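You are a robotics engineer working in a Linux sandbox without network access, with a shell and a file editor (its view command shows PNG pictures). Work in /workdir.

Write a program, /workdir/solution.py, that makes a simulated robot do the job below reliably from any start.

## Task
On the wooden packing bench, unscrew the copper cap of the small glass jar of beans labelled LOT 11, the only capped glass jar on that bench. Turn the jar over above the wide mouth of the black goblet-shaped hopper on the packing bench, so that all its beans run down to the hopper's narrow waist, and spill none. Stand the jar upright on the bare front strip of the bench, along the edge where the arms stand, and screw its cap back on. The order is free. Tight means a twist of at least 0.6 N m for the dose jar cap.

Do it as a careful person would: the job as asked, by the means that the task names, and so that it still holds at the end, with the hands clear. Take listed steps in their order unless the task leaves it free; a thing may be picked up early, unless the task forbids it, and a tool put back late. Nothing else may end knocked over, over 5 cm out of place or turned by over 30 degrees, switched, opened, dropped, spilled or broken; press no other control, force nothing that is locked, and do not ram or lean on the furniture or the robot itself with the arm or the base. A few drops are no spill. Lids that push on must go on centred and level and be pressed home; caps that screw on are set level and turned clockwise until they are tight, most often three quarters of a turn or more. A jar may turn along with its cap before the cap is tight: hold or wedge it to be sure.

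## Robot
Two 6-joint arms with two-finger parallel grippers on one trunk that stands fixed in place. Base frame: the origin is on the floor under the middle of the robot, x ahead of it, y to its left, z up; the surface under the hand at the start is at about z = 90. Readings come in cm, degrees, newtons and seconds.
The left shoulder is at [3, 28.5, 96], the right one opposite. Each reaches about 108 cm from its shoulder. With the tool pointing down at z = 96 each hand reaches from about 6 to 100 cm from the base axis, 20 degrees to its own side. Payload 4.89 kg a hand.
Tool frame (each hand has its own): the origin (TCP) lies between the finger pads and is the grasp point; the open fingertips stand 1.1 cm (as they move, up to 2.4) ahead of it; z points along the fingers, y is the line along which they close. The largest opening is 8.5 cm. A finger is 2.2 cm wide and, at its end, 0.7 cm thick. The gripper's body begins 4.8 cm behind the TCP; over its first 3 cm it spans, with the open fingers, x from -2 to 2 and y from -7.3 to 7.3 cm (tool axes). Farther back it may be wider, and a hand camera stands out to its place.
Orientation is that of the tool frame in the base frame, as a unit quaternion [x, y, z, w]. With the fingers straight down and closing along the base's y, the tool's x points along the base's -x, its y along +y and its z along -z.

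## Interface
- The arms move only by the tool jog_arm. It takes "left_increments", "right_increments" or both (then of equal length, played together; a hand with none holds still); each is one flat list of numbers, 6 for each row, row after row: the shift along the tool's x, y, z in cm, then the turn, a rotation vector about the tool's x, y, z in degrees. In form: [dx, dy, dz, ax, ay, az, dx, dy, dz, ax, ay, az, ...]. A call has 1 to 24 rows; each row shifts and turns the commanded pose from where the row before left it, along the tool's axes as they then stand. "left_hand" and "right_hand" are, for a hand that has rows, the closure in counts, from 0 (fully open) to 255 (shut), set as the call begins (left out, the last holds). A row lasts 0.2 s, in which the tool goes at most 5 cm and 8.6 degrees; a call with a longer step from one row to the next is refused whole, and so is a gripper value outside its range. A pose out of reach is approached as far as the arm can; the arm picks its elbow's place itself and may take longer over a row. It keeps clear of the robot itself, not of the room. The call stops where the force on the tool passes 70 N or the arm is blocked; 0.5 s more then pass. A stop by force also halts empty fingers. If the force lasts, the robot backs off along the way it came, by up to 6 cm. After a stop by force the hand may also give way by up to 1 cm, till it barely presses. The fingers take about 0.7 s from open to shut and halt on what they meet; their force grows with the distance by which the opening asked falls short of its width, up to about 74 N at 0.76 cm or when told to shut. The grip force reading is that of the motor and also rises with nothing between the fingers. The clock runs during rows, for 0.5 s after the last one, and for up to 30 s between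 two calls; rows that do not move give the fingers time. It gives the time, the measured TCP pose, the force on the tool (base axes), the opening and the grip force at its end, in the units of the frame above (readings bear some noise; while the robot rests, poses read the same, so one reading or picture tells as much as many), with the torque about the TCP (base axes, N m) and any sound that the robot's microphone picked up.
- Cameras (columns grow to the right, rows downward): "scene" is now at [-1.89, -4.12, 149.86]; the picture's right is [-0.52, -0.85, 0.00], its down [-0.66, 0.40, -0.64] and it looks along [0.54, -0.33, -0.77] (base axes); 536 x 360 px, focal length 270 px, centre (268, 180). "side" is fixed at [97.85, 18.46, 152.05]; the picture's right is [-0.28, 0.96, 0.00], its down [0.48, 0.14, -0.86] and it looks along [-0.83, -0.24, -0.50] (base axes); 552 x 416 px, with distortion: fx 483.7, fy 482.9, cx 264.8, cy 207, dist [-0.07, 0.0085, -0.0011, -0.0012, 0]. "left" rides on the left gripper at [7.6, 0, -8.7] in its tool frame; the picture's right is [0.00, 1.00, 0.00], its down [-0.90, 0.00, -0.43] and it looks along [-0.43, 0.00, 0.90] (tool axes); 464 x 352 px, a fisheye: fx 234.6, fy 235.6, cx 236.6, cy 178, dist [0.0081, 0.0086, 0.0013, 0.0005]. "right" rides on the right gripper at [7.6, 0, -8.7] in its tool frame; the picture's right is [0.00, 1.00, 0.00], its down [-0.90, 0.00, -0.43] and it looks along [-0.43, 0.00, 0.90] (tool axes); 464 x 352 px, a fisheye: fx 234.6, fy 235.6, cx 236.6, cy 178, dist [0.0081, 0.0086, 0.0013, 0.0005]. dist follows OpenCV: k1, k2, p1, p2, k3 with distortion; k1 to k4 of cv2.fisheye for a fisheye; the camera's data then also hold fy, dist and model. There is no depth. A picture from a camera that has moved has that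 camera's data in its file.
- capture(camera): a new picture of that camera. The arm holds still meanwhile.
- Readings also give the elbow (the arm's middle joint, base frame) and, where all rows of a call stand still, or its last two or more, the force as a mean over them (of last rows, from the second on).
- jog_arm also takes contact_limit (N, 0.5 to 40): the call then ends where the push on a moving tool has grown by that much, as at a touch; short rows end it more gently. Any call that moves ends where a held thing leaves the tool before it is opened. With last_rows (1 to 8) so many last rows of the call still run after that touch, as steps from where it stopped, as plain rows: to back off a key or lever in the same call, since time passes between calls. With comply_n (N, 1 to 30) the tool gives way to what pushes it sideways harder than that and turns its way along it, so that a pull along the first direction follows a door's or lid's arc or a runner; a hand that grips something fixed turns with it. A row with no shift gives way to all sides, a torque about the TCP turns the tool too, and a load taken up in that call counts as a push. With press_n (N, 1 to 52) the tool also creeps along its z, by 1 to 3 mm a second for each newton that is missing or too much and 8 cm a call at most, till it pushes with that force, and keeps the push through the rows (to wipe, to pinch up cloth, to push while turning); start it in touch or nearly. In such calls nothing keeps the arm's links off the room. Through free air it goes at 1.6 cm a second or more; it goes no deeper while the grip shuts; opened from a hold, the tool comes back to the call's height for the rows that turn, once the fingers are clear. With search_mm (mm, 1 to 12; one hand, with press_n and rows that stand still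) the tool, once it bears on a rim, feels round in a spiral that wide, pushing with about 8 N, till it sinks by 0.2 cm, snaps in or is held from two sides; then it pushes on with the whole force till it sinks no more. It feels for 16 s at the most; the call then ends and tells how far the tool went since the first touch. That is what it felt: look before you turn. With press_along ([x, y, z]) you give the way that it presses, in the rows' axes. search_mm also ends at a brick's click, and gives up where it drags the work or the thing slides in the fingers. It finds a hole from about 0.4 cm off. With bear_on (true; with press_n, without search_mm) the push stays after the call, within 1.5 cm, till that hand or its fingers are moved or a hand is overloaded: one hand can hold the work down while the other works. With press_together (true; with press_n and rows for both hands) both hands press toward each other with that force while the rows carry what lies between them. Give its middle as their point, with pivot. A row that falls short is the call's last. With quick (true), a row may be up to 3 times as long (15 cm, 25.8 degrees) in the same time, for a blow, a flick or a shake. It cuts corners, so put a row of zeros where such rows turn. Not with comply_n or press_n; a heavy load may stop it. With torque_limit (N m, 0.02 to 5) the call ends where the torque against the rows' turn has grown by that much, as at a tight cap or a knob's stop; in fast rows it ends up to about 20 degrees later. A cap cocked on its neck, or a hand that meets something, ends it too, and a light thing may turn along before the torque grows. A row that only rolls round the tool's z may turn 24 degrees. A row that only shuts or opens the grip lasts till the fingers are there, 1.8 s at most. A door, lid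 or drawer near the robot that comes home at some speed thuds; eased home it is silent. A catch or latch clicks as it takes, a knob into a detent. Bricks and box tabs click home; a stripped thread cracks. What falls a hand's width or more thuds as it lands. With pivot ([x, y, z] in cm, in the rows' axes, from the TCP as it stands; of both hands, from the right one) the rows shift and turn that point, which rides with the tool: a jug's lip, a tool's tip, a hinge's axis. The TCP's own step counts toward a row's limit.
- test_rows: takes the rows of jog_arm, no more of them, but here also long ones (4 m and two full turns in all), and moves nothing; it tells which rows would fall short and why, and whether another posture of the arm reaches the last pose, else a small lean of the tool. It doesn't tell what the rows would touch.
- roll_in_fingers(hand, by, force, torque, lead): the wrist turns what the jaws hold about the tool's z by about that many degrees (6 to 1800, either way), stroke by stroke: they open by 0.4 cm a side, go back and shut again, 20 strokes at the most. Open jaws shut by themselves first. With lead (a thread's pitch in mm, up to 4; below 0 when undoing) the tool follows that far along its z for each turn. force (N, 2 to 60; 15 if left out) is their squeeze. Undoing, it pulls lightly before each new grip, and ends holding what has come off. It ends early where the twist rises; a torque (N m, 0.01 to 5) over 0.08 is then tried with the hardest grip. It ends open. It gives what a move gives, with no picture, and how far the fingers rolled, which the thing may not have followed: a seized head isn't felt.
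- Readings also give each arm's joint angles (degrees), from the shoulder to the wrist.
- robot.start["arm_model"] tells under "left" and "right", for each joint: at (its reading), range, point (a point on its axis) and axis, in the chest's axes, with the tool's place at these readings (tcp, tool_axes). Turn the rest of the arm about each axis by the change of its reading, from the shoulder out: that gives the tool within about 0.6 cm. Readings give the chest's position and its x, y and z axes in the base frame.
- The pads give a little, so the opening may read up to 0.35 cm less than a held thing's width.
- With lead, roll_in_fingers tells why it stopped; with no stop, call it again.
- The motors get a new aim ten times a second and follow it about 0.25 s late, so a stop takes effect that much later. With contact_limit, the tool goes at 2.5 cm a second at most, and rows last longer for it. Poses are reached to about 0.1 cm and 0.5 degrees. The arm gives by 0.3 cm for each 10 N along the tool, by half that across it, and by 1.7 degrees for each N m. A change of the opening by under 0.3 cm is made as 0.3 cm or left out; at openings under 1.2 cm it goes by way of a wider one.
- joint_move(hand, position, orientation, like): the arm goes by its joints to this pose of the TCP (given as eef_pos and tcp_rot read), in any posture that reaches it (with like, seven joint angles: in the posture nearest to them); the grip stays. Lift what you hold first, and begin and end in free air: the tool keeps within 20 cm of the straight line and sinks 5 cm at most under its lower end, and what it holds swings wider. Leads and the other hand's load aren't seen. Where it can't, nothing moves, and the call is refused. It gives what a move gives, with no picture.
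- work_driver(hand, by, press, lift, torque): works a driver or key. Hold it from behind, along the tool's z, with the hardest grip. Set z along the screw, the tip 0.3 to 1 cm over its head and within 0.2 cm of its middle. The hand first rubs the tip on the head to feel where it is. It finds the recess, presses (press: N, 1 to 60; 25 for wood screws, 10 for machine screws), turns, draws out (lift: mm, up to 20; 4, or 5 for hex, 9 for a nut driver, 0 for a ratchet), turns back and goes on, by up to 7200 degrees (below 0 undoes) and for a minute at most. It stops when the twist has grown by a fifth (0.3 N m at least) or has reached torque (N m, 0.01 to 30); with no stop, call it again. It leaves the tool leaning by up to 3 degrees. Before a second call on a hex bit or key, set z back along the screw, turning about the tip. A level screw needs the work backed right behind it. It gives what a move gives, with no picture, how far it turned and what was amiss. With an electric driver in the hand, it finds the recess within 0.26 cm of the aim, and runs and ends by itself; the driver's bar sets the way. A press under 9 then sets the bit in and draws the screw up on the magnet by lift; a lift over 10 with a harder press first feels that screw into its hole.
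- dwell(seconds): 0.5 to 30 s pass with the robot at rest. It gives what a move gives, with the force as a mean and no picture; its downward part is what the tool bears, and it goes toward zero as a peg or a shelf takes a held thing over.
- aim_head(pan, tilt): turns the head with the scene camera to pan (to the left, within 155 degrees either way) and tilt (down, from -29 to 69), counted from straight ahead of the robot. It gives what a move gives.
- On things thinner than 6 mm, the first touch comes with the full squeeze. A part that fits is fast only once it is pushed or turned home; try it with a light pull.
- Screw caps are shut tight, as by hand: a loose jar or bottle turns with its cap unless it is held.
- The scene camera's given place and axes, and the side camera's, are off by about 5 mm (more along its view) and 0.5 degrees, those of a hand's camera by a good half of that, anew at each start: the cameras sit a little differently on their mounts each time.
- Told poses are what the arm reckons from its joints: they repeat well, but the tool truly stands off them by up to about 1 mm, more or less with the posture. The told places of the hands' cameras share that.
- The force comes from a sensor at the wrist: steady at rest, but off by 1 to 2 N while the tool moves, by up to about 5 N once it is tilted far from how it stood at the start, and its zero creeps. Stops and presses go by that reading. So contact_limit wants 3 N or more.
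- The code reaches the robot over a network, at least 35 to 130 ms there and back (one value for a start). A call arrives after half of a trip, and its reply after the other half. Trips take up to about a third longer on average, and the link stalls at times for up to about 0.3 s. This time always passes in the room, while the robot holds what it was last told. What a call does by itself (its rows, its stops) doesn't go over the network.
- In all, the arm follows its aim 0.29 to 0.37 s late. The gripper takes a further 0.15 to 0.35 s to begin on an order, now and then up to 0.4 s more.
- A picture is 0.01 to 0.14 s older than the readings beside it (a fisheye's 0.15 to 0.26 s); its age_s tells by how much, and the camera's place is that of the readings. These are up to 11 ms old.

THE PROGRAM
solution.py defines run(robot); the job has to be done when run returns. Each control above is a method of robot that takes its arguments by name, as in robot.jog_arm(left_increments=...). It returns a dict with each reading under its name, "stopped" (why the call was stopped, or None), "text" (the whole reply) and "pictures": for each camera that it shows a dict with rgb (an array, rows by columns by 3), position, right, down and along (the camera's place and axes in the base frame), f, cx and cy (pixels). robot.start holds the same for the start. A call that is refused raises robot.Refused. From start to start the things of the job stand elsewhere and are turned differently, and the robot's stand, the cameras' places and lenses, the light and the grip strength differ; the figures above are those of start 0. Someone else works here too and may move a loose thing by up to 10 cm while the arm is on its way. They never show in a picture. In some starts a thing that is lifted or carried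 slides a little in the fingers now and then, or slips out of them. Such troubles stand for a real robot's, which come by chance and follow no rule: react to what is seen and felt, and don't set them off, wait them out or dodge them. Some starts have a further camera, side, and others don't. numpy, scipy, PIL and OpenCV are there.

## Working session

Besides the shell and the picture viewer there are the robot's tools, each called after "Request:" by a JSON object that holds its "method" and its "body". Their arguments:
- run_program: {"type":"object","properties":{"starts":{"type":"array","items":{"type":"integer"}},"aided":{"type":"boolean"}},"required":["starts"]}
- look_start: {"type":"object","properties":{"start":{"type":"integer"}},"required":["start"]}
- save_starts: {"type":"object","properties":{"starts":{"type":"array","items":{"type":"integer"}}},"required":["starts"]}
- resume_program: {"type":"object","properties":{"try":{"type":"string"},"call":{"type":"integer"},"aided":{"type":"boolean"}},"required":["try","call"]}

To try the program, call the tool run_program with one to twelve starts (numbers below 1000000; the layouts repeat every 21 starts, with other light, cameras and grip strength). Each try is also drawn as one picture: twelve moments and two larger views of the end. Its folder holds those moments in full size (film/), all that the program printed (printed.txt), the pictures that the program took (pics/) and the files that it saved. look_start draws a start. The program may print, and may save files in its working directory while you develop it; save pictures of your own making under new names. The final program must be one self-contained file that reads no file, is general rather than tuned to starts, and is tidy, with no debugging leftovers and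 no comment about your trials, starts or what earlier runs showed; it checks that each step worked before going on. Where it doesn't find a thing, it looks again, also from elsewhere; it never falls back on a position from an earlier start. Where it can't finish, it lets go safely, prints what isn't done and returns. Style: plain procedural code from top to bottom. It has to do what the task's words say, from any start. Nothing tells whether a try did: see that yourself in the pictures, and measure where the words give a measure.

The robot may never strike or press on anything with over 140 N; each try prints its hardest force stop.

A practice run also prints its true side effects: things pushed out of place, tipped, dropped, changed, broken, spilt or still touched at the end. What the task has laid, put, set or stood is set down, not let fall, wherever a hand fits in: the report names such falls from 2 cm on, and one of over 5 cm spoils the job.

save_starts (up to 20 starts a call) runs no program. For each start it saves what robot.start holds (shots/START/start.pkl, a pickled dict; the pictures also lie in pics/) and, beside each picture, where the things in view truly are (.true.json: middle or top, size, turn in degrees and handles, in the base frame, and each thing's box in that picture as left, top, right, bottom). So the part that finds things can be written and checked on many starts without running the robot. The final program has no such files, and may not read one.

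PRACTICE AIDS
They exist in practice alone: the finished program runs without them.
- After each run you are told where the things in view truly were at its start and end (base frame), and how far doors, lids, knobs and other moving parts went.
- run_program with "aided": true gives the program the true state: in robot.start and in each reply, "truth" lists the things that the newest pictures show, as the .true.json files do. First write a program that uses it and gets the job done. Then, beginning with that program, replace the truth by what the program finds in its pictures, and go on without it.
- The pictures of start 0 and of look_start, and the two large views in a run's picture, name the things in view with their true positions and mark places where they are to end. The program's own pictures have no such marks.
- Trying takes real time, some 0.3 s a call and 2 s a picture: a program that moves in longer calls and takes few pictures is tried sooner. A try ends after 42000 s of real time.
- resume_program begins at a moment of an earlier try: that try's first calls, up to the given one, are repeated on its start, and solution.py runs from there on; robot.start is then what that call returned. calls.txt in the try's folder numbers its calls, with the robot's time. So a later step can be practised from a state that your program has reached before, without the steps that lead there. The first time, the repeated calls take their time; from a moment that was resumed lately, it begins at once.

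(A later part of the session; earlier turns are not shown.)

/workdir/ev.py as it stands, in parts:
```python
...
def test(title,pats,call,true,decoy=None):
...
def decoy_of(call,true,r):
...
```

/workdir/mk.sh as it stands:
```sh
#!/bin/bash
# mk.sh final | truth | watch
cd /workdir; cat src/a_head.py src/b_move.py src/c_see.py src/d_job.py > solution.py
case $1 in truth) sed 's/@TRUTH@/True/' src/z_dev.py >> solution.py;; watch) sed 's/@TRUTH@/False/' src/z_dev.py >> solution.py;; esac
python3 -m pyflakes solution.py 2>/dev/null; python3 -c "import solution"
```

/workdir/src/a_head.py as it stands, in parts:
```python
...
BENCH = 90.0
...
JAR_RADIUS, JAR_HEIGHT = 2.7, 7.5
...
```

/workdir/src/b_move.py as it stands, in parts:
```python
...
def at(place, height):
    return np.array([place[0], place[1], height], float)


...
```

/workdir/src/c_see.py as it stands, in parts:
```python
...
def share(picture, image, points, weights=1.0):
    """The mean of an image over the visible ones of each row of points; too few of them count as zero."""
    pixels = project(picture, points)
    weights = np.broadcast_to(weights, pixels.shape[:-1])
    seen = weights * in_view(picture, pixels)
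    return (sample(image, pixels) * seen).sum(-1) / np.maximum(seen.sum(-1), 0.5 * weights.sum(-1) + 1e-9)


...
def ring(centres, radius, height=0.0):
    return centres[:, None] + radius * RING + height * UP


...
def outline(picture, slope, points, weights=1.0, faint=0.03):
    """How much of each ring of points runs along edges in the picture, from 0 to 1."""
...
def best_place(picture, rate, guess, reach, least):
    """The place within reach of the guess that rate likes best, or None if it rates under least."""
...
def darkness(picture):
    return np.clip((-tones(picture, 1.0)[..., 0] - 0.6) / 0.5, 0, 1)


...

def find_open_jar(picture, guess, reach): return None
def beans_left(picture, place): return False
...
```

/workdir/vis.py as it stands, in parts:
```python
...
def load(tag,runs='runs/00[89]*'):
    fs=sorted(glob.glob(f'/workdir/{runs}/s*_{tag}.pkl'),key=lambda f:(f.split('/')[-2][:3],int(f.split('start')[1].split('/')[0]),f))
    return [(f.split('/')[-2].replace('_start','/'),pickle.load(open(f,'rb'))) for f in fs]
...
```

View /workdir/v/a.png

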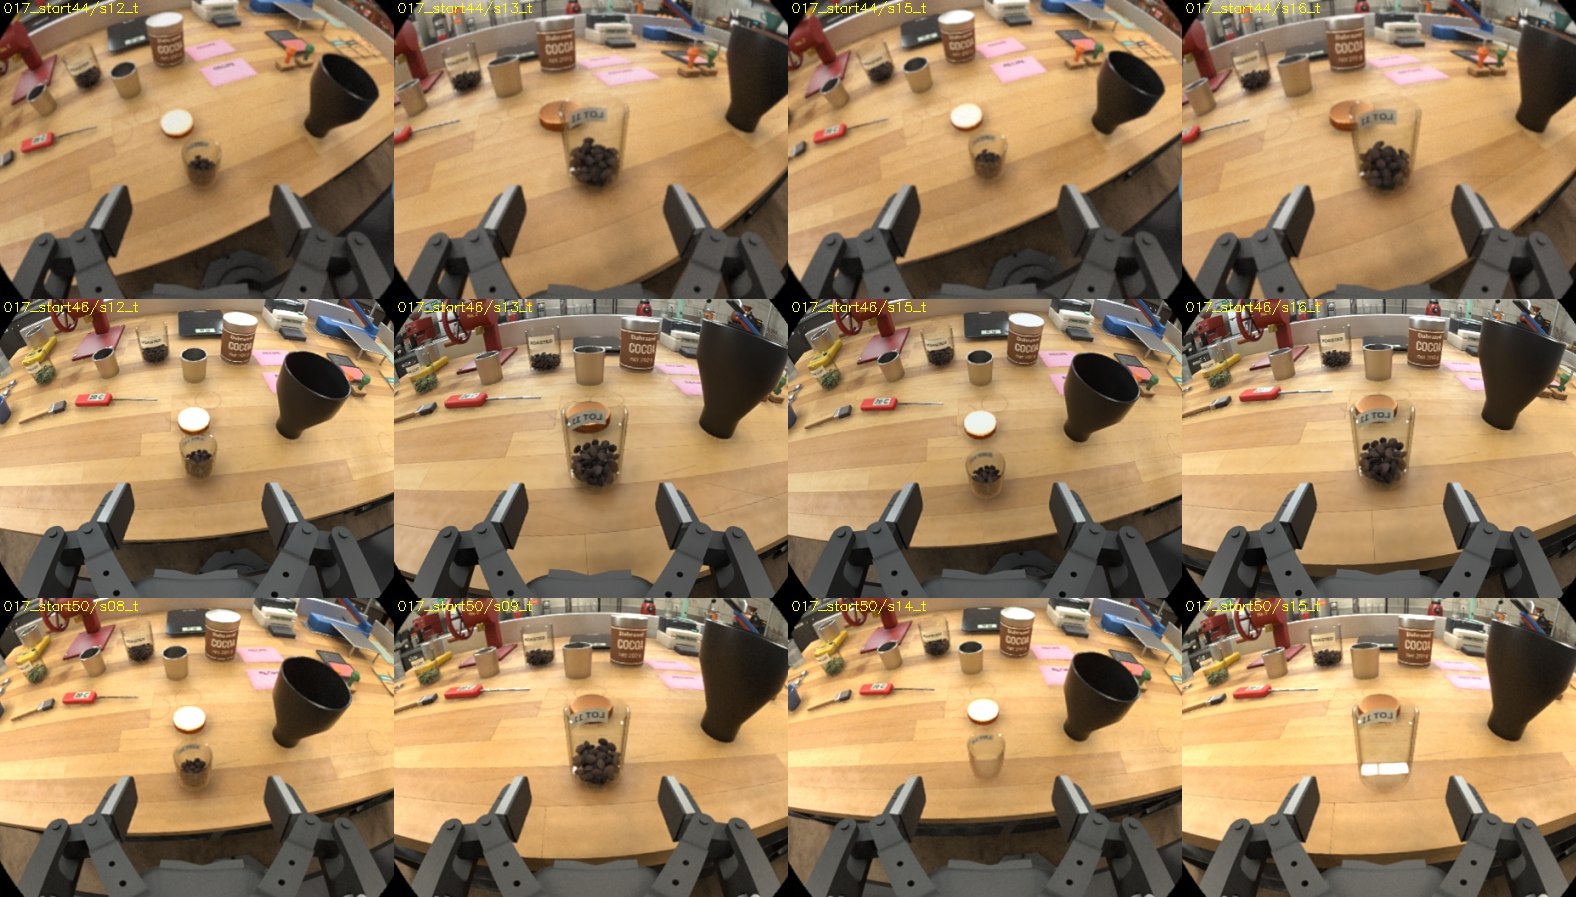

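```bash
cd /workdir; python3 - <<'E'
p='src/c_see.py'; s=open(p).read()
i=s.index('def find_open_jar')
s=s[:i]+'''def jar_contour(picture, places, radius):
    """The outer contour of upright jars: the near edge of the foot, both sides and the far edge of the rim."""
    to_camera = np.array(picture["position"]) - places
    facing = np.arctan2(to_camera[:, 1], to_camera[:, 0])[:, None]
    side = np.arccos(np.minimum(radius / np.hypot(to_camera[:, 0], to_camera[:, 1]), 1))[:, None]
    arc, wall = np.linspace(-1, 1, 12), np.linspace(0.07, 0.93, 12)
    angles = facing + np.hstack([side * arc, side + 0 * wall, np.pi + (np.pi - side) * arc, -side + 0 * wall])
    heights = JAR_HEIGHT * np.r_[0 * arc, wall, 1 + 0 * arc, 1 - wall]
    return places[:, None] + np.stack([radius * np.cos(angles), radius * np.sin(angles), heights + 0 * angles], -1)


def find_open_jar(picture, guess, reach):
    """The foot of the faint contour of the glass; dark beans in it add to the rating."""
    dark = darkness(picture)

    def rate(places, slope):
        contour = jar_contour(picture, places, JAR_RADIUS - 0.1)
        parts = [outline(picture, slope, contour, np.arange(48) // 12 == part, faint=FAINT) for part in range(4)]
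        beans = share(picture, dark, ring(places, 1.4, 1.5))
        around = share(picture, dark, jar_contour(picture, places, JAR_RADIUS + 0.8))
        return (np.sqrt(parts[1] * parts[3]) * 0.6 + 0.3 * parts[0] + 0.1 * parts[2] + 0.4 * beans) * (1 - around)

    return best_place(picture, rate, at(guess, BENCH), reach, 0.3)
FAINT=0.015

def beans_left(picture, place): return False
def cap_sits_right(picture, place): return True


'''
open(p,'w').write(s)
E
./mk.sh final; cat > t4.py <<'E'
from ev import *
G={}
for r in sorted(glob.glob('runs/01[7-9]*')):
    fs=sorted(glob.glob(r+'/s*find_open_jar.pkl'))
    for i,f in enumerate(fs):
        d=pickle.load(open(f,'rb')); high=d['left'][0][2]>100
        empty=bool(glob.glob(r+'/s*pour_find_hopper.pkl')) and f>glob.glob(r+'/s*pour_find_hopper.pkl')[0]
        G.setdefault((empty,high),[]).append(f)
if __name__=='__main__':
  for (empty,high),fs in G.items():
    c=lambda d:s.find_open_jar(d['pic'],jar(d)+[.5,.7,0],[13,13] if high else [3,3])
    test('empty %s high %s'%(empty,high),fs,c,jar,decoy_of(c,jar,2.5 if high else 1.5))
E
python3 t4.py
```

```text
empty False high True 15 err mean [0.24 0.1 ] sd [0.34 0.28] max 0.88 score [0.97 0.97 0.97] ..1.10 decoy [0.94 0.94 0.99] 0.4s
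empty False high False 15 err mean [-0.31  0.15] sd [0.36 0.26] max 0.78 score [1.03 1.05 1.05] ..1.17 decoy [0.97 0.97 0.98] 0.1s
   BAD runs/017_start48/s14_take_jar_find_open_jar.pkl [-12.76   3.03] 1.01
   BAD runs/017_start49/s14_take_jar_find_open_jar.pkl [-12.21  -1.91] 0.86
   BAD runs/017_start51/s14_take_jar_find_open_jar.pkl [-11.71   5.36] 0.85
empty True high True 6 err mean [-6.2   1.12] sd [6.04 2.38] max 13.12 score [0.75 0.75 0.77] ..1.01 decoy [0.85 0.86 1.01] 0.4s
   BAD runs/017_start50/s15_take_jar_find_open_jar.pkl [1.42 0.17] 0.72
empty True high False 6 err mean [0.03 0.07] sd [0.73 0.27] max 1.43 score [0.66 0.67 0.69] ..0.73 decoy [0.63 0.65 0.71] 0.1s
```

```bash
cd /workdir && cat mk.sh && cat src/a_head.py && cat src/b_move.py
```

```text
#!/bin/bash
# mk.sh final | truth | watch
cd /workdir; cat src/a_head.py src/b_move.py src/c_see.py src/d_job.py > solution.py
case $1 in truth) sed 's/@TRUTH@/True/' src/z_dev.py >> solution.py;; watch) sed 's/@TRUTH@/False/' src/z_dev.py >> solution.py;; esac
python3 -m pyflakes solution.py 2>/dev/null; python3 -c "import solution"
"""Empty the dose jar into the hopper, stand it on the bench's front strip and cap it again.

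The left hand holds the jar from the side. The right hand works the cap from above and lays it
on the bench during the pour. Lengths are in cm, angles in degrees, places in the base frame.
"""
import cv2
import numpy as np
from scipy.spatial.transform import Rotation

UP = np.array([0.0, 0.0, 1.0])
BENCH = 90.0
LEFT_BASE, RIGHT_BASE = np.array([6.0, 42.0]), np.array([6.0, -42.0])
RIGHT_PARK = np.array([36.0, -52.0, 122.0])

JAR_RADIUS, JAR_HEIGHT = 2.7, 7.5
CAP_RADIUS, CAP_HEIGHT = 3.1, 1.4
HOPPER_RADIUS, HOPPER_RIM = 6.0, BENCH + 15.0
CAP_ON_JAR = BENCH + 7.1            # height of the cap's middle when it is tight
CAP_ON_BENCH = BENCH + CAP_HEIGHT / 2
THREAD_PITCH = 0.4
TIGHT = 1.0                         # N m, with a margin over the 0.6 that is asked for

JAR_GRIP = BENCH + 3.4              # height of the left TCP on the standing jar
JAR_PITCH = 17.0                    # the left hand slopes down so that its body clears the bench
RIM_GRIP = BENCH + 7.8              # height of the right TCP on the open jar's rim
OVER_CAP = 1.35                     # the right TCP holds the cap so far above its middle
CLEAR = HOPPER_RIM + 9.0            # a hand at this height passes over everything
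OPEN, AJAR, SHUT = 0, 30, 255
STROKE = 90.0

# The pour: roll and pitch of the hand, its height over the hopper's rim, how far the jar's mouth
# stays short of the hopper's axis, and the turn per row.
POUR_READY = [(0, JAR_PITCH, 7.5, 2.5, 6), (30, 22, 7.2, 2.5, 6), (45, 25, 7.0, 2.5, 6)]
POUR = [(80, 25, 5.8, 2.0, 2.5), (100, 25, 5.8, 1.5, 2.5), (120, 25, 6.0, 1.0, 2.5),
        (140, 22, 6.5, 0.5, 2.5), (162, 15, 8.5, 0.0, 5), (162, 0, 10.5, 0.0, 5)]
POUR_BACK = [(140, 20, 9.0, 0.0, 8), (70, 20, 9.0, 1.0, 8), (0, JAR_PITCH, 9.0, 2.0, 8)]

readings = {}


class Unfinished(Exception):
    """The job cannot go on."""


class Slipped(Exception):
    """What a hand held has left its fingers."""


# ---------------------------------------------------------------- moving

def at(place, height):
    return np.array([place[0], place[1], height], float)


def apart(a, b):
    return np.hypot(a[0] - b[0], a[1] - b[1])


def toward(heading):
    return np.array([np.cos(np.radians(heading)), np.sin(np.radians(heading)), 0.0])


def from_above(heading):
    """Tool axes with the fingers down and the camera standing out along the heading."""
    x = toward(heading)
    return np.column_stack([x, np.cross(-UP, x), -UP])


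def from_side(heading, pitch=JAR_PITCH, roll=0.0):
    """Tool axes with the fingers along the heading, sloping down by pitch, the camera on top."""
    return from_above(heading) @ Rotation.from_euler("YZ", [90 - pitch, -roll], degrees=True).as_matrix()


def pose(hand):
    return np.array(readings[hand + "_eef_pos"]), Rotation.from_quat(readings[hand + "_tcp_rot"]).as_matrix()


def holds(hand, radius):
    return abs(readings[hand + "_gripper_width"] - 2 * radius + 0.1) < 0.4


def play(robot, hand, rows, closure=None, **limits):
    """Run the rows; tell whether one of the limits ended them early."""
    grip = {} if closure is None else {hand + "_hand": closure}
    for first in range(0, len(rows), 24):
        increments = {hand + "_increments": np.ravel(rows[first:first + 24]).tolist()}
        readings.update(robot.jog_arm(**increments, **grip, **limits))
        stop = readings["stopped"]
        if stop and "left the tool" in stop:
            raise Slipped
        if stop and not limits:
            raise Unfinished(f"the {hand} arm was stopped: {stop}")
        if stop:
            return True
    return False


def rows_through(hand, way):
    """Rows along straight lines through the way's (place, axes, cm per row, degrees per row)."""
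    rows = []
    place, axes = pose(hand)
    for next_place, next_axes, step, turn in way:
        shift = next_place - place
        twist = Rotation.from_matrix(axes.T @ next_axes).as_rotvec(degrees=True)
        count = int(max(np.linalg.norm(shift) / step, np.linalg.norm(twist) / turn)) + 1
        for _ in range(count):
            rows.append(np.r_[axes.T @ shift, twist] / count)
            axes = axes @ Rotation.from_rotvec(twist / count, degrees=True).as_matrix()
        place = next_place
    return rows


def move(robot, hand, place, axes=None, step=3.0, closure=None):
    axes = pose(hand)[1] if axes is None else axes
    play(robot, hand, rows_through(hand, [(place, axes, step, 8.0)]), closure)
    if np.linalg.norm(pose(hand)[0] - place) > 1.0:
        raise Unfinished(f"the {hand} hand cannot reach {np.round(place)}")


def rise(robot, hand, height, step=3.0):
    move(robot, hand, at(pose(hand)[0], height), step=step)


def feel(robot, hand, place, step=0.25):
    """Go slowly toward the place; tell whether the hand met something on the way."""
    return play(robot, hand, rows_through(hand, [(place, pose(hand)[1], step, 8.0)]), contact_limit=4.0)


def grip(robot, hand, closure):
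    play(robot, hand, [np.zeros(6)], closure)


def twist(robot, degrees, per_row, threaded=True, **limits):
    """Roll the right hand, clockwise from above if positive, following the thread if it holds the cap."""
    count = int(np.ceil(abs(degrees) / per_row))
    row = np.array([0, 0, threaded * THREAD_PITCH / 360, 0, 0, 1]) * degrees / count
    return play(robot, "right", [row] * count, **limits)


def park_right(robot):
    rise(robot, "right", RIGHT_PARK[2], step=4.5)
    move(robot, "right", RIGHT_PARK, from_above(-90), step=4.5, closure=OPEN)
```

```bash
cd /workdir && cat src/c_see.py
```

```text
# ---------------------------------------------------------------- seeing

ANGLES = np.linspace(0, 2 * np.pi, 48, endpoint=False)
RING = np.column_stack([np.cos(ANGLES), np.sin(ANGLES), np.zeros_like(ANGLES)])


def look(robot, hand):
    return robot.capture(camera=hand)["pictures"][hand]


def project(picture, points):
    """Pixels of base frame points in a hand camera's fisheye picture."""
    ray = points - np.array(picture["position"])
    x, y, z = (ray @ picture[axis] for axis in ("right", "down", "along"))
    off_axis = np.hypot(x, y) + 1e-9
    angle = np.arctan2(off_axis, z)
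    scale = angle * np.polyval([*picture["dist"][::-1], 1.0], angle ** 2) / off_axis
    return np.stack([picture["cx"] + picture["f"] * scale * x, picture["cy"] + picture["fy"] * scale * y], -1)


def in_view(picture, pixels):
    """Which pixels lie in the picture and are not covered by the camera's own hand."""
    height, width = picture["rgb"].shape[:2]
    u, v = pixels[..., 0], pixels[..., 1]
    aside, below = np.abs(u - picture["cx"]), v - picture["cy"]
    inside = (u > 2) & (u < width - 3) & (v > 2) & (v < height - 3) & (np.hypot(aside, below) < 255)
    return inside & ((below < 30) | ((aside < 70) & (below < 135)) | ((aside > 125) & (below < 70)))


def sample(image, pixels):
    u, v = np.moveaxis(np.rint(pixels).astype(int), -1, 0)
    return image[np.clip(v, 0, image.shape[0] - 1), np.clip(u, 0, image.shape[1] - 1)]


def share(picture, image, points, weights=1.0):
    """The mean of an image over the visible ones of each row of points; too few of them count as zero."""
    pixels = project(picture, points)
    weights = np.broadcast_to(weights, pixels.shape[:-1])
    seen = weights * in_view(picture, pixels)
    return (sample(image, pixels) * seen).sum(-1) / np.maximum(seen.sum(-1), 0.5 * weights.sum(-1) + 1e-9)


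def tones(picture, blur):
    """Brightness, redness and yellowness as logarithms, counted from those of the bench's wood."""
    red, green, blue = cv2.split(np.log(cv2.GaussianBlur(picture["rgb"].astype(np.float32), (0, 0), blur) + 15))
    image = cv2.merge([(red + green + blue) / 3, red - green, green - blue])
    warm = image[(image[..., 1] > 0.08) & (image[..., 2] > 0.15) & (image[..., 0] > np.median(image[..., 0]))]
    return image - np.median(warm, axis=0) if len(warm) else image


def slopes(picture, blur):
    image = tones(picture, blur) * np.float32([1.0, 2.5, 1.2]) * blur
    return cv2.Sobel(image, -1, 1, 0, scale=0.125), cv2.Sobel(image, -1, 0, 1, scale=0.125)


def ring(centres, radius, height=0.0):
    return centres[:, None] + radius * RING + height * UP


def near_side(picture, points):
    """Which points of rings lie on the side of an upright wall that faces the camera."""
    return ((np.array(picture["position"]) - points) * RING).sum(-1) > 0


def outline(picture, slope, points, weights=1.0, faint=0.03):
    """How much of each ring of points runs along edges in the picture, from 0 to 1."""
    pixels = project(picture, points)
    run = np.roll(pixels, 1, axis=1) - np.roll(pixels, -1, axis=1)
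    run /= np.linalg.norm(run, axis=-1, keepdims=True) + 1e-9
    du, dv = sample(slope[0], pixels), sample(slope[1], pixels)
    across = np.linalg.norm(du * run[..., 1:] - dv * run[..., :1], axis=-1)
    along = np.linalg.norm(du * run[..., :1] + dv * run[..., 1:], axis=-1)
    edge = np.maximum(across - along, 0)
    weights = np.broadcast_to(weights, edge.shape)
    seen = weights * in_view(picture, pixels)
    return (edge / (edge + faint) * seen).sum(-1) / np.maximum(seen.sum(-1), 0.5 * weights.sum(-1) + 1e-9)


def grid(middle, reach, step):
    x, y = (np.arange(-round(r / step), round(r / step) + 1) * step for r in reach)
    return middle + np.stack(np.meshgrid(x, y, 0.0), -1).reshape(-1, 3)


def best_place(picture, rate, guess, reach, least):
    """The place within reach of the guess that rate likes best, or None if it rates under least."""
    pixel = np.linalg.norm(guess - picture["position"]) / picture["f"]
    for blur, step in ((2.0, 3 * pixel), (1.2, 0.7 * pixel)):
        places = grid(guess, reach, step)
        ratings = rate(places, slopes(picture, blur))
        guess, reach = places[ratings.argmax()], [2 * step, 2 * step]
    best_place.last = ratings.max(), guess
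    return guess if ratings.max() >= least else None


def darkness(picture):
    return np.clip((-tones(picture, 1.0)[..., 0] - 0.6) / 0.5, 0, 1)


def find_edge(picture):
    """The x of the bench's front edge: where the dark floor gives way to light wood."""
    xs, ys = np.arange(10.0, 60.0, 0.25), np.arange(-45.0, 20.0, 2.0)
    pixels = project(picture, np.stack(np.meshgrid(xs, ys, BENCH, indexing="ij"), -1)[:, :, 0])
    light, seen = sample(tones(picture, 1.0)[..., 0], pixels), in_view(picture, pixels)
    rises = ((light[6:] - light[:-6] > 0.4) & (light[6:] > -0.5) & seen[6:] & seen[:-6]).mean(axis=1)
    best_place.last = rises.max(), 0
    if rises.max() < 0.35:
        return None
    return float(np.median(xs[3:-3][rises > 0.7 * rises.max()]))


def find_hopper(picture, guess, reach):
    """The middle of a round rim of the hopper's size and height that is black all over inside."""
    black = np.clip((-tones(picture, 1.0)[..., 0] - 1.0) / 0.5, 0, 1)

    def rate(places, slope):
        inside = share(picture, black, np.hstack([ring(places, r) for r in (2.5, HOPPER_RADIUS - 0.8)]))
        outside = share(picture, 1 - black, ring(places, HOPPER_RADIUS + 0.8))
        return outline(picture, slope, ring(places, HOPPER_RADIUS), faint=0.1) * inside ** 2 * outside ** 0.5

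    return best_place(picture, rate, at(guess, HOPPER_RIM), reach, 0.3)


def find_cap(picture, guess, reach):
    """The middle of a disc of the cap's size, at the guess's height, whose side is copper."""
    tone = tones(picture, 0.8)
    copper = np.clip(np.minimum(tone[..., 1] - 0.05, tone[..., 2] + 0.05) / 0.1, 0, 1)

    def rate(places, slope):
        top, foot = ring(places, CAP_RADIUS - 0.08, CAP_HEIGHT / 2), ring(places, CAP_RADIUS, -CAP_HEIGHT / 2)
        near = near_side(picture, ring(places, 0))
        edges = (2 * outline(picture, slope, top) + outline(picture, slope, foot, near)) / 3
        band = share(picture, copper, ring(places, CAP_RADIUS - 0.2, 0.2), near)
        around = share(picture, copper, np.where(near[..., None], foot, top) + 0.8 * RING)
        return edges * band * (1 - around)

    return best_place(picture, rate, guess, reach, 0.3)


def find_capped_jar(picture, guess, reach):
    return find_cap(picture, at(guess, CAP_ON_JAR), reach)


def jar_contour(picture, places, radius):
    """The outer contour of upright jars: the near edge of the foot, both sides and the far edge of the rim."""
    to_camera = np.array(picture["position"]) - places
    facing = np.arctan2(to_camera[:, 1], to_camera[:, 0])[:, None]
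    side = np.arccos(np.minimum(radius / np.hypot(to_camera[:, 0], to_camera[:, 1]), 1))[:, None]
    arc, wall = np.linspace(-1, 1, 12), np.linspace(0.07, 0.93, 12)
    angles = facing + np.hstack([side * arc, side + 0 * wall, np.pi + (np.pi - side) * arc, -side + 0 * wall])
    heights = JAR_HEIGHT * np.r_[0 * arc, wall, 1 + 0 * arc, 1 - wall]
    return places[:, None] + np.stack([radius * np.cos(angles), radius * np.sin(angles), heights + 0 * angles], -1)


def find_open_jar(picture, guess, reach):
    """The foot of the faint contour of the glass; dark beans in it add to the rating."""
    dark = darkness(picture)

    def rate(places, slope):
        contour = jar_contour(picture, places, JAR_RADIUS - 0.1)
        parts = [outline(picture, slope, contour, np.arange(48) // 12 == part, faint=FAINT) for part in range(4)]
        beans = share(picture, dark, ring(places, 1.4, 1.5))
        around = share(picture, dark, jar_contour(picture, places, JAR_RADIUS + 0.8))
        return (np.sqrt(parts[1] * parts[3]) * 0.6 + 0.3 * parts[0] + 0.1 * parts[2] + 0.4 * beans) * (1 - around)

    return best_place(picture, rate, at(guess, BENCH), reach, 0.3)
FAINT=0.015

def beans_left(picture, place): return False
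def cap_sits_right(picture, place): return True
```

```bash
cd /workdir && cat src/d_job.py && cat src/z_dev.py
```

```text
# ---------------------------------------------------------------- finding the things

def locate_hopper(robot):
    """Look down with the right hand for the bench's front edge and the hopper, then park it."""
    for place in ([46, -20, 128], [54, -30, 132], [38, -34, 132], [54, -12, 132]):
        move(robot, "right", np.array(place, float), from_above(180), step=4.5, closure=OPEN)
        picture = look(robot, "right")
        edge = find_edge(picture)
        hopper = None if edge is None else find_hopper(picture, [edge + 18, -10], [16, 45])
        if hopper is not None:
            move(robot, "right", RIGHT_PARK, from_above(-90), step=4.5)
            return edge, hopper
    raise Unfinished("the hopper was not found")


def locate_jar(robot, edge):
    """Look down with the left hand for the copper cap."""
    for ahead, y, height in ((17, 10, 126), (25, 0, 124), (22, 24, 126), (12, -15, 130)):
        move(robot, "left", np.array([edge + ahead, y, height]), from_above(180), step=4.5, closure=OPEN)
        jar = find_capped_jar(look(robot, "left"), [edge + 16, y], [13, 25])
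        if jar is not None:
            return jar
    raise Unfinished("the jar was not found")


def choose_places(edge, hopper):
    """A spot for the jar and a rest for the cap, both on the front strip, with room to turn a hand."""
    y = max(8.0, hopper[1] + 19.5)
    return np.array([edge + 10.0, y]), np.array([edge + 21.5, y])


# ---------------------------------------------------------------- handling the jar

def side_heading(place):
    """The heading from which the left arm reaches a place with its wrist clear of its shoulder."""
    dx, dy = place[:2] - LEFT_BASE
    return np.degrees(np.arctan2(dy, dx)) + np.interp(np.hypot(dx, dy), [35, 50], [42, 20])


def free_heading(jar, hopper):
    """The side heading, turned as far as it takes for the hand to pass the hopper."""
    headings = side_heading(jar) - np.arange(0, 50, 5)
    room = [min(apart(hopper, at(jar, 0) - back * toward(h)) for back in range(5, 30, 2)) for h in headings]
    return headings[np.minimum(room, HOPPER_RADIUS + 8.5).argmax()]


def turn_left_wrist_over(robot, jar):
    """Change to the posture in which the left hand can lie low over the bench and roll far."""
    heading = side_heading(jar)
    readings.update(robot.joint_move(
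        hand="left", position=(at(jar, CLEAR + 6) - 10 * toward(heading)).tolist(),
        orientation=Rotation.from_matrix(from_side(heading, 35)).as_quat().tolist(),
        like=[20, 0, 0, 130, 20, -90, 0]))
    if readings["stopped"]:
        raise Unfinished(f"the left arm was stopped: {readings['stopped']}")


def take_jar(robot, jar, hopper, find):
    """Grip the standing jar from the side, looking for it from above and again from close by."""
    for back, aside, height in ((10, 0, 0), (12, 0, 2), (6, 6, 8), (4, -6, 8), (10, 0, 4)):
        heading = side_heading(jar)
        lookout = at(jar, HOPPER_RIM + 5 + height) - back * toward(heading) + aside * toward(heading + 90)
        grip(robot, "left", OPEN)
        rise(robot, "left", max(pose("left")[0][2], lookout[2]))
        move(robot, "left", lookout, from_side(heading, 35))
        seen = find(look(robot, "left"), jar, [13, 13])
        if seen is None:
            continue
        jar = seen
        axes = from_side(free_heading(jar, hopper))
        move(robot, "left", at(jar, HOPPER_RIM + 3) - 8 * axes[:, 2], axes)
        move(robot, "left", at(jar, JAR_GRIP) - 8 * axes[:, 2])
        seen = find(look(robot, "left"), jar, [3, 3])
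        if seen is None or apart(seen, jar) > 2:
            continue
        jar = seen
        move(robot, "left", at(jar, JAR_GRIP) - 7 * axes[:, 2], axes)
        move(robot, "left", at(jar, JAR_GRIP), axes, step=1.5)
        grip(robot, "left", SHUT)
        if holds("left", JAR_RADIUS):
            return
    raise Unfinished("the jar could not be found and gripped")


def stand_jar(robot, spot):
    """Carry the jar to the spot at the height it has and lower it till it stands."""
    move(robot, "left", at(spot, pose("left")[0][2]), from_side(side_heading(spot)), step=2.5)
    if pose("left")[0][2] > JAR_GRIP + 3.5:
        move(robot, "left", at(spot, JAR_GRIP + 3.5))
    landed = feel(robot, "left", at(spot, JAR_GRIP - 1))
    if not holds("left", JAR_RADIUS):
        raise Slipped
    if not landed:
        raise Unfinished("the jar did not meet the bench")


def bring_jar(robot, jar, hopper, spot, find):
    """Take the jar and stand it on the spot; if it slips from the fingers, take it again."""
    for _ in range(3):
        take_jar(robot, jar, hopper, find)
        try:
            rise(robot, "left", JAR_GRIP + 1.5, step=1.0)
            stand_jar(robot, spot)
            return
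        except Slipped:
            jar = pose("left")[0]
    raise Unfinished("the jar keeps slipping from the fingers")


def pour_way(hopper, stages):
    """Poses of the left hand that keep the jar's mouth over the hopper while it rolls to the left."""
    heading = side_heading(hopper)
    jar_axis = from_side(heading).T @ UP
    way = []
    for roll, pitch, height, short, turn in stages:
        axes = from_side(heading, pitch, roll)
        mouth = at(hopper, 0) - short * toward(heading + 90)
        place = mouth - (BENCH + JAR_HEIGHT - JAR_GRIP) * axes @ jar_axis
        way.append((at(place, HOPPER_RIM + height), axes, 2.5, turn))
    return rows_through("left", way)


def pour(robot, hopper):
    """Bring the jar over the hopper and, if the hand's camera sees it there, turn the jar over and back."""
    rise(robot, "left", HOPPER_RIM + POUR_READY[0][2], step=2.0)
    play(robot, "left", pour_way(hopper, POUR_READY))
    seen = find_hopper(look(robot, "left"), hopper, [4, 4])
    if not holds("left", JAR_RADIUS):
        raise Slipped
    if seen is not None and apart(seen, hopper) < 2.5:
        hopper = (hopper + seen) / 2
        play(robot, "left", pour_way(hopper, POUR_READY[-1:] + POUR))
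        readings.update(robot.dwell(seconds=1.0))
        play(robot, "left", pour_way(hopper, POUR_BACK))
    else:
        play(robot, "left", pour_way(hopper, POUR_BACK[-1:]))


def empty_jar(robot, spot):
    """Pour till the jar, back on its spot, shows no beans; tell whether it came to that."""
    for _ in range(4):
        hopper = locate_hopper(robot)[1]
        try:
            pour(robot, hopper)
            stand_jar(robot, spot)
        except Slipped:
            bring_jar(robot, pose("left")[0], hopper, spot, find_open_jar)
        if not beans_left(look(robot, "left"), spot):
            return True
    return False


# ---------------------------------------------------------------- handling the cap

def top_heading(place):
    """A heading of the right hand's camera that leaves the wrist half a stroke to either side."""
    dx, dy = place[:2] - RIGHT_BASE
    return np.degrees(np.arctan2(dy, dx)) - 66.0


def work_heading(spot):
    """The middle of the right hand's strokes on the jar, with its camera away from the left hand."""
    return min(side_heading(spot), top_heading(spot))


def centre(robot, place, height, heading, radius):
    """Shut the right hand twice, crosswise, on a round thing, which slides it under the hand's axis.

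    Tell whether it was there. The hand stays shut, its camera half a stroke right of the heading.
    """
    move(robot, "right", at(place, height + 3), from_above(heading + STROKE / 2), closure=OPEN)
    if feel(robot, "right", at(place, height), step=0.5):
        return False
    grip(robot, "right", SHUT)
    if not holds("right", radius):
        return False
    grip(robot, "right", OPEN)
    twist(robot, STROKE, 23, threaded=False)
    grip(robot, "right", SHUT)
    return holds("right", radius)


def clamp_jar(robot, spot, height, radius):
    """Centre the standing jar under the right hand, then clamp it there with the left."""
    move(robot, "right", at(spot, CLEAR), from_above(work_heading(spot)), step=4.5, closure=OPEN)
    grip(robot, "left", AJAR)
    move(robot, "left", at(spot, JAR_GRIP))
    centred = centre(robot, spot, height, work_heading(spot), radius)
    grip(robot, "right", AJAR)
    grip(robot, "left", SHUT)
    if not (centred and holds("left", JAR_RADIUS)):
        raise Unfinished("the jar could not be clamped on the bench")


def unscrew(robot):
    """Turn the cap back stroke by stroke till it lifts off freely."""
    for stroke in range(8):
        grip(robot, "right", SHUT)
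        twist(robot, -STROKE, 11 if stroke else 7)
        if not holds("right", CAP_RADIUS):
            raise Unfinished("the cap is not in the fingers")
        place = pose("right")[0]
        if stroke >= 3:
            if not feel(robot, "right", place + 1.8 * UP, step=0.3):
                return
            move(robot, "right", place)
        grip(robot, "right", AJAR)
        twist(robot, STROKE, 23, threaded=False)
    raise Unfinished("the cap does not come off")


def lay_cap(robot, rest):
    move(robot, "right", at(rest, pose("right")[0][2]), from_above(top_heading(rest) + 20), step=2.5)
    move(robot, "right", at(rest, CAP_ON_BENCH + OVER_CAP + 1))
    if not feel(robot, "right", at(rest, CAP_ON_BENCH + OVER_CAP - 1)):
        raise Unfinished("the cap did not meet the bench")
    grip(robot, "right", AJAR)


def pick_cap(robot, rest):
    move(robot, "right", at(rest, CLEAR - 8), from_above(top_heading(rest) + 20), closure=OPEN)
    cap = find_cap(look(robot, "right"), at(rest, CAP_ON_BENCH), [13, 13])
    if not centre(robot, cap, CAP_ON_BENCH + OVER_CAP, top_heading(cap), CAP_RADIUS):
        raise Unfinished("the cap could not be gripped")


def seat_cap(robot, spot):
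    loose = CAP_ON_JAR + THREAD_PITCH + OVER_CAP
    rise(robot, "right", loose + 1.8, step=2.0)
    move(robot, "right", at(spot, loose + 1.8), from_above(work_heading(spot) + STROKE / 2), step=2.5)
    if not feel(robot, "right", at(spot, loose - 2), step=0.2):
        raise Unfinished("the cap did not meet the jar")
    grip(robot, "right", AJAR)
    move(robot, "right", at(spot, loose))
    grip(robot, "right", SHUT)
    feel(robot, "right", at(spot, loose - 0.5), step=0.2)


def screw_tight(robot):
    """Turn the cap till the twist holds at TIGHT; return how far it went, or None if it never does."""
    turned = 0.0
    for _ in range(7):
        start = pose("right")[1]
        if twist(robot, STROKE, 6, torque_limit=0.3):
            while True:
                stroke = Rotation.from_matrix(start.T @ pose("right")[1]).as_rotvec(degrees=True)[2]
                if readings["right_torque"][2] >= TIGHT:
                    return turned + stroke
                if stroke > STROKE:
                    break
                twist(robot, 4, 2)
        turned += STROKE
        grip(robot, "right", AJAR)
        move(robot, "right", pose("right")[0], start)
        grip(robot, "right", SHUT)
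    return None


def run(robot):
    readings.update(robot.start)
    edge, hopper = locate_hopper(robot)
    jar = locate_jar(robot, edge)
    spot, rest = choose_places(edge, hopper)
    turn_left_wrist_over(robot, jar)
    bring_jar(robot, jar, hopper, spot, find_capped_jar)
    clamp_jar(robot, spot, CAP_ON_JAR + OVER_CAP, CAP_RADIUS)
    unscrew(robot)
    lay_cap(robot, rest)
    move(robot, "right", at(rest, CLEAR - 8))
    find_cap(look(robot, "right"), at(rest, CAP_ON_BENCH), [13, 13])
    park_right(robot)
    beans_left(look(robot, "left"), spot)
    if HOOK: bring_jar(robot, spot + RNG.uniform(-2, 2, 2), hopper, spot, find_open_jar)
    empty_jar(robot, spot)
    if HOOK: bring_jar(robot, spot + RNG.uniform(-2, 2, 2), hopper, spot, find_open_jar)
    clamp_jar(robot, spot, RIM_GRIP, JAR_RADIUS)
    rise(robot, "right", CLEAR - 8)
    pick_cap(robot, rest)
    seat_cap(robot, spot)
    log("turned", screw_tight(robot))
    grip(robot, "right", AJAR)
    park_right(robot)
    grip(robot, "left", OPEN)
    move(robot, "left", pose("left")[0] - 7 * pose("left")[1][:, 2])
    cap_sits_right(look(robot, "left"), spot)
    rise(robot, "left", CLEAR)
HOOK = True


# ======== practice-only wrapper
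import pickle, sys, traceback
np.set_printoptions(precision=2, suppress=True, linewidth=200)
USE_TRUTH = @TRUTH@
K = {}; N = [0]; LAST = {}
_print = print
def log(*a):
    with open('log.txt', 'a') as f: f.write(' '.join(str(x) for x in a) + '\n')
def print(*a): log('PRINT', *a); _print(*a)
def learn(r):
    for t in r.get('truth', []) or []:
        if t['name'] in ('single dose jar', 'dose jar cap', 'spare hopper', 'bench edge'): K[t['name']] = t
def state():
    out = ''
    for n, h in (('single dose jar', 'left'), ('dose jar cap', 'right')):
        p, R = pose(h)
        if n in K:
            t = K[n]; d = R.T @ (np.array(t['centre']) - p)
            out += ' | %s %s y%s t%s' % (n[-3:], t['centre'], t['yaw'], t['tilt']) + (' rel %s' % d if np.linalg.norm(d) < 8 else '')
        out += ' w%.2f' % readings[h + '_gripper_width']
    return out + (' | hop %s' % K['spare hopper']['centre'][:2] if 'spare hopper' in K else '')
def caller():
    f = sys._getframe(2); names = []
    while f and f.f_code.co_name != 'run':
        if f.f_code.co_name not in ('play', 'w'): names.append(f.f_code.co_name)
        f = f.f_back
    return '<'.join(names)
class Spy:
    def __init__(s, r): s.r = r; s.n = 0
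    def __getattr__(s, name):
        a = getattr(s.r, name)
        if name in ('start', 'Refused'): return a
        def w(**kw):
            r = a(**kw); learn(r); s.n += 1
            if name != 'capture':
                readings.update(r)
                h = 'left' if 'left_increments' in kw or kw.get('hand') == 'left' else 'right'
                log(s.n, 't%.1f' % r['t'], caller(), h[0], pose(h)[0], 'F', r[h + '_force'], 'Tz', r[h + '_torque'][2], state(), 'STOP ' + r['stopped'][:110] if r['stopped'] else '')
            return r
        return w
def truth_of(name, a):
    C = lambda n: np.array(K[n]['centre']) if n in K else None
    if name == 'find_edge': return K['bench edge']['top'][0] - 11.5 if 'bench edge' in K else None
    if name == 'find_hopper': return C('spare hopper')
    if name == 'find_cap': return C('dose jar cap')
    if name in ('find_capped_jar', 'find_open_jar'): return C('single dose jar')
def watch(name):
    f = globals()[name]
    def w(picture, *a):
        if LAST.get('in'): return f(picture, *a)
        LAST['in'] = True
        try: got = f(picture, *a)
        finally: LAST['in'] = False
        true = truth_of(name, a) if K else None
        N[0] += 1; who = sys._getframe(1).f_code.co_name
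        pickle.dump(dict(pic=picture, K=dict(K), args=a, left=pose('left'), right=pose('right')), open('s%02d_%s_%s.pkl' % (N[0], who, name), 'wb'))
        err = None if got is None or true is None else (np.atleast_1d(got)[:2] - np.atleast_1d(true)[:2])
        log('  SEE', N[0], who, name, got, 'err', err, 'score %.2f' % getattr(best_place, 'last', [0])[0])
        if (USE_TRUTH or name == 'find_open_jar' and HOOK) and true is not None: return true if name == 'find_edge' else (true if name == 'find_cap' else true[:2]) + np.r_[RNG.uniform(-.5, .5, 2), 0][:3 if name == 'find_cap' else 2]
        return got
    globals()[name] = w
RNG = np.random.default_rng()
for _n in ('find_edge', 'find_hopper', 'find_cap', 'find_capped_jar', 'find_open_jar', 'beans_left', 'cap_sits_right'):
    if _n in globals(): watch(_n)
_run = run
def run(robot):
    learn(robot.start)
    try: _run(Spy(robot))
    except Exception as e: log(traceback.format_exc()); _print('EXC', repr(e))
```

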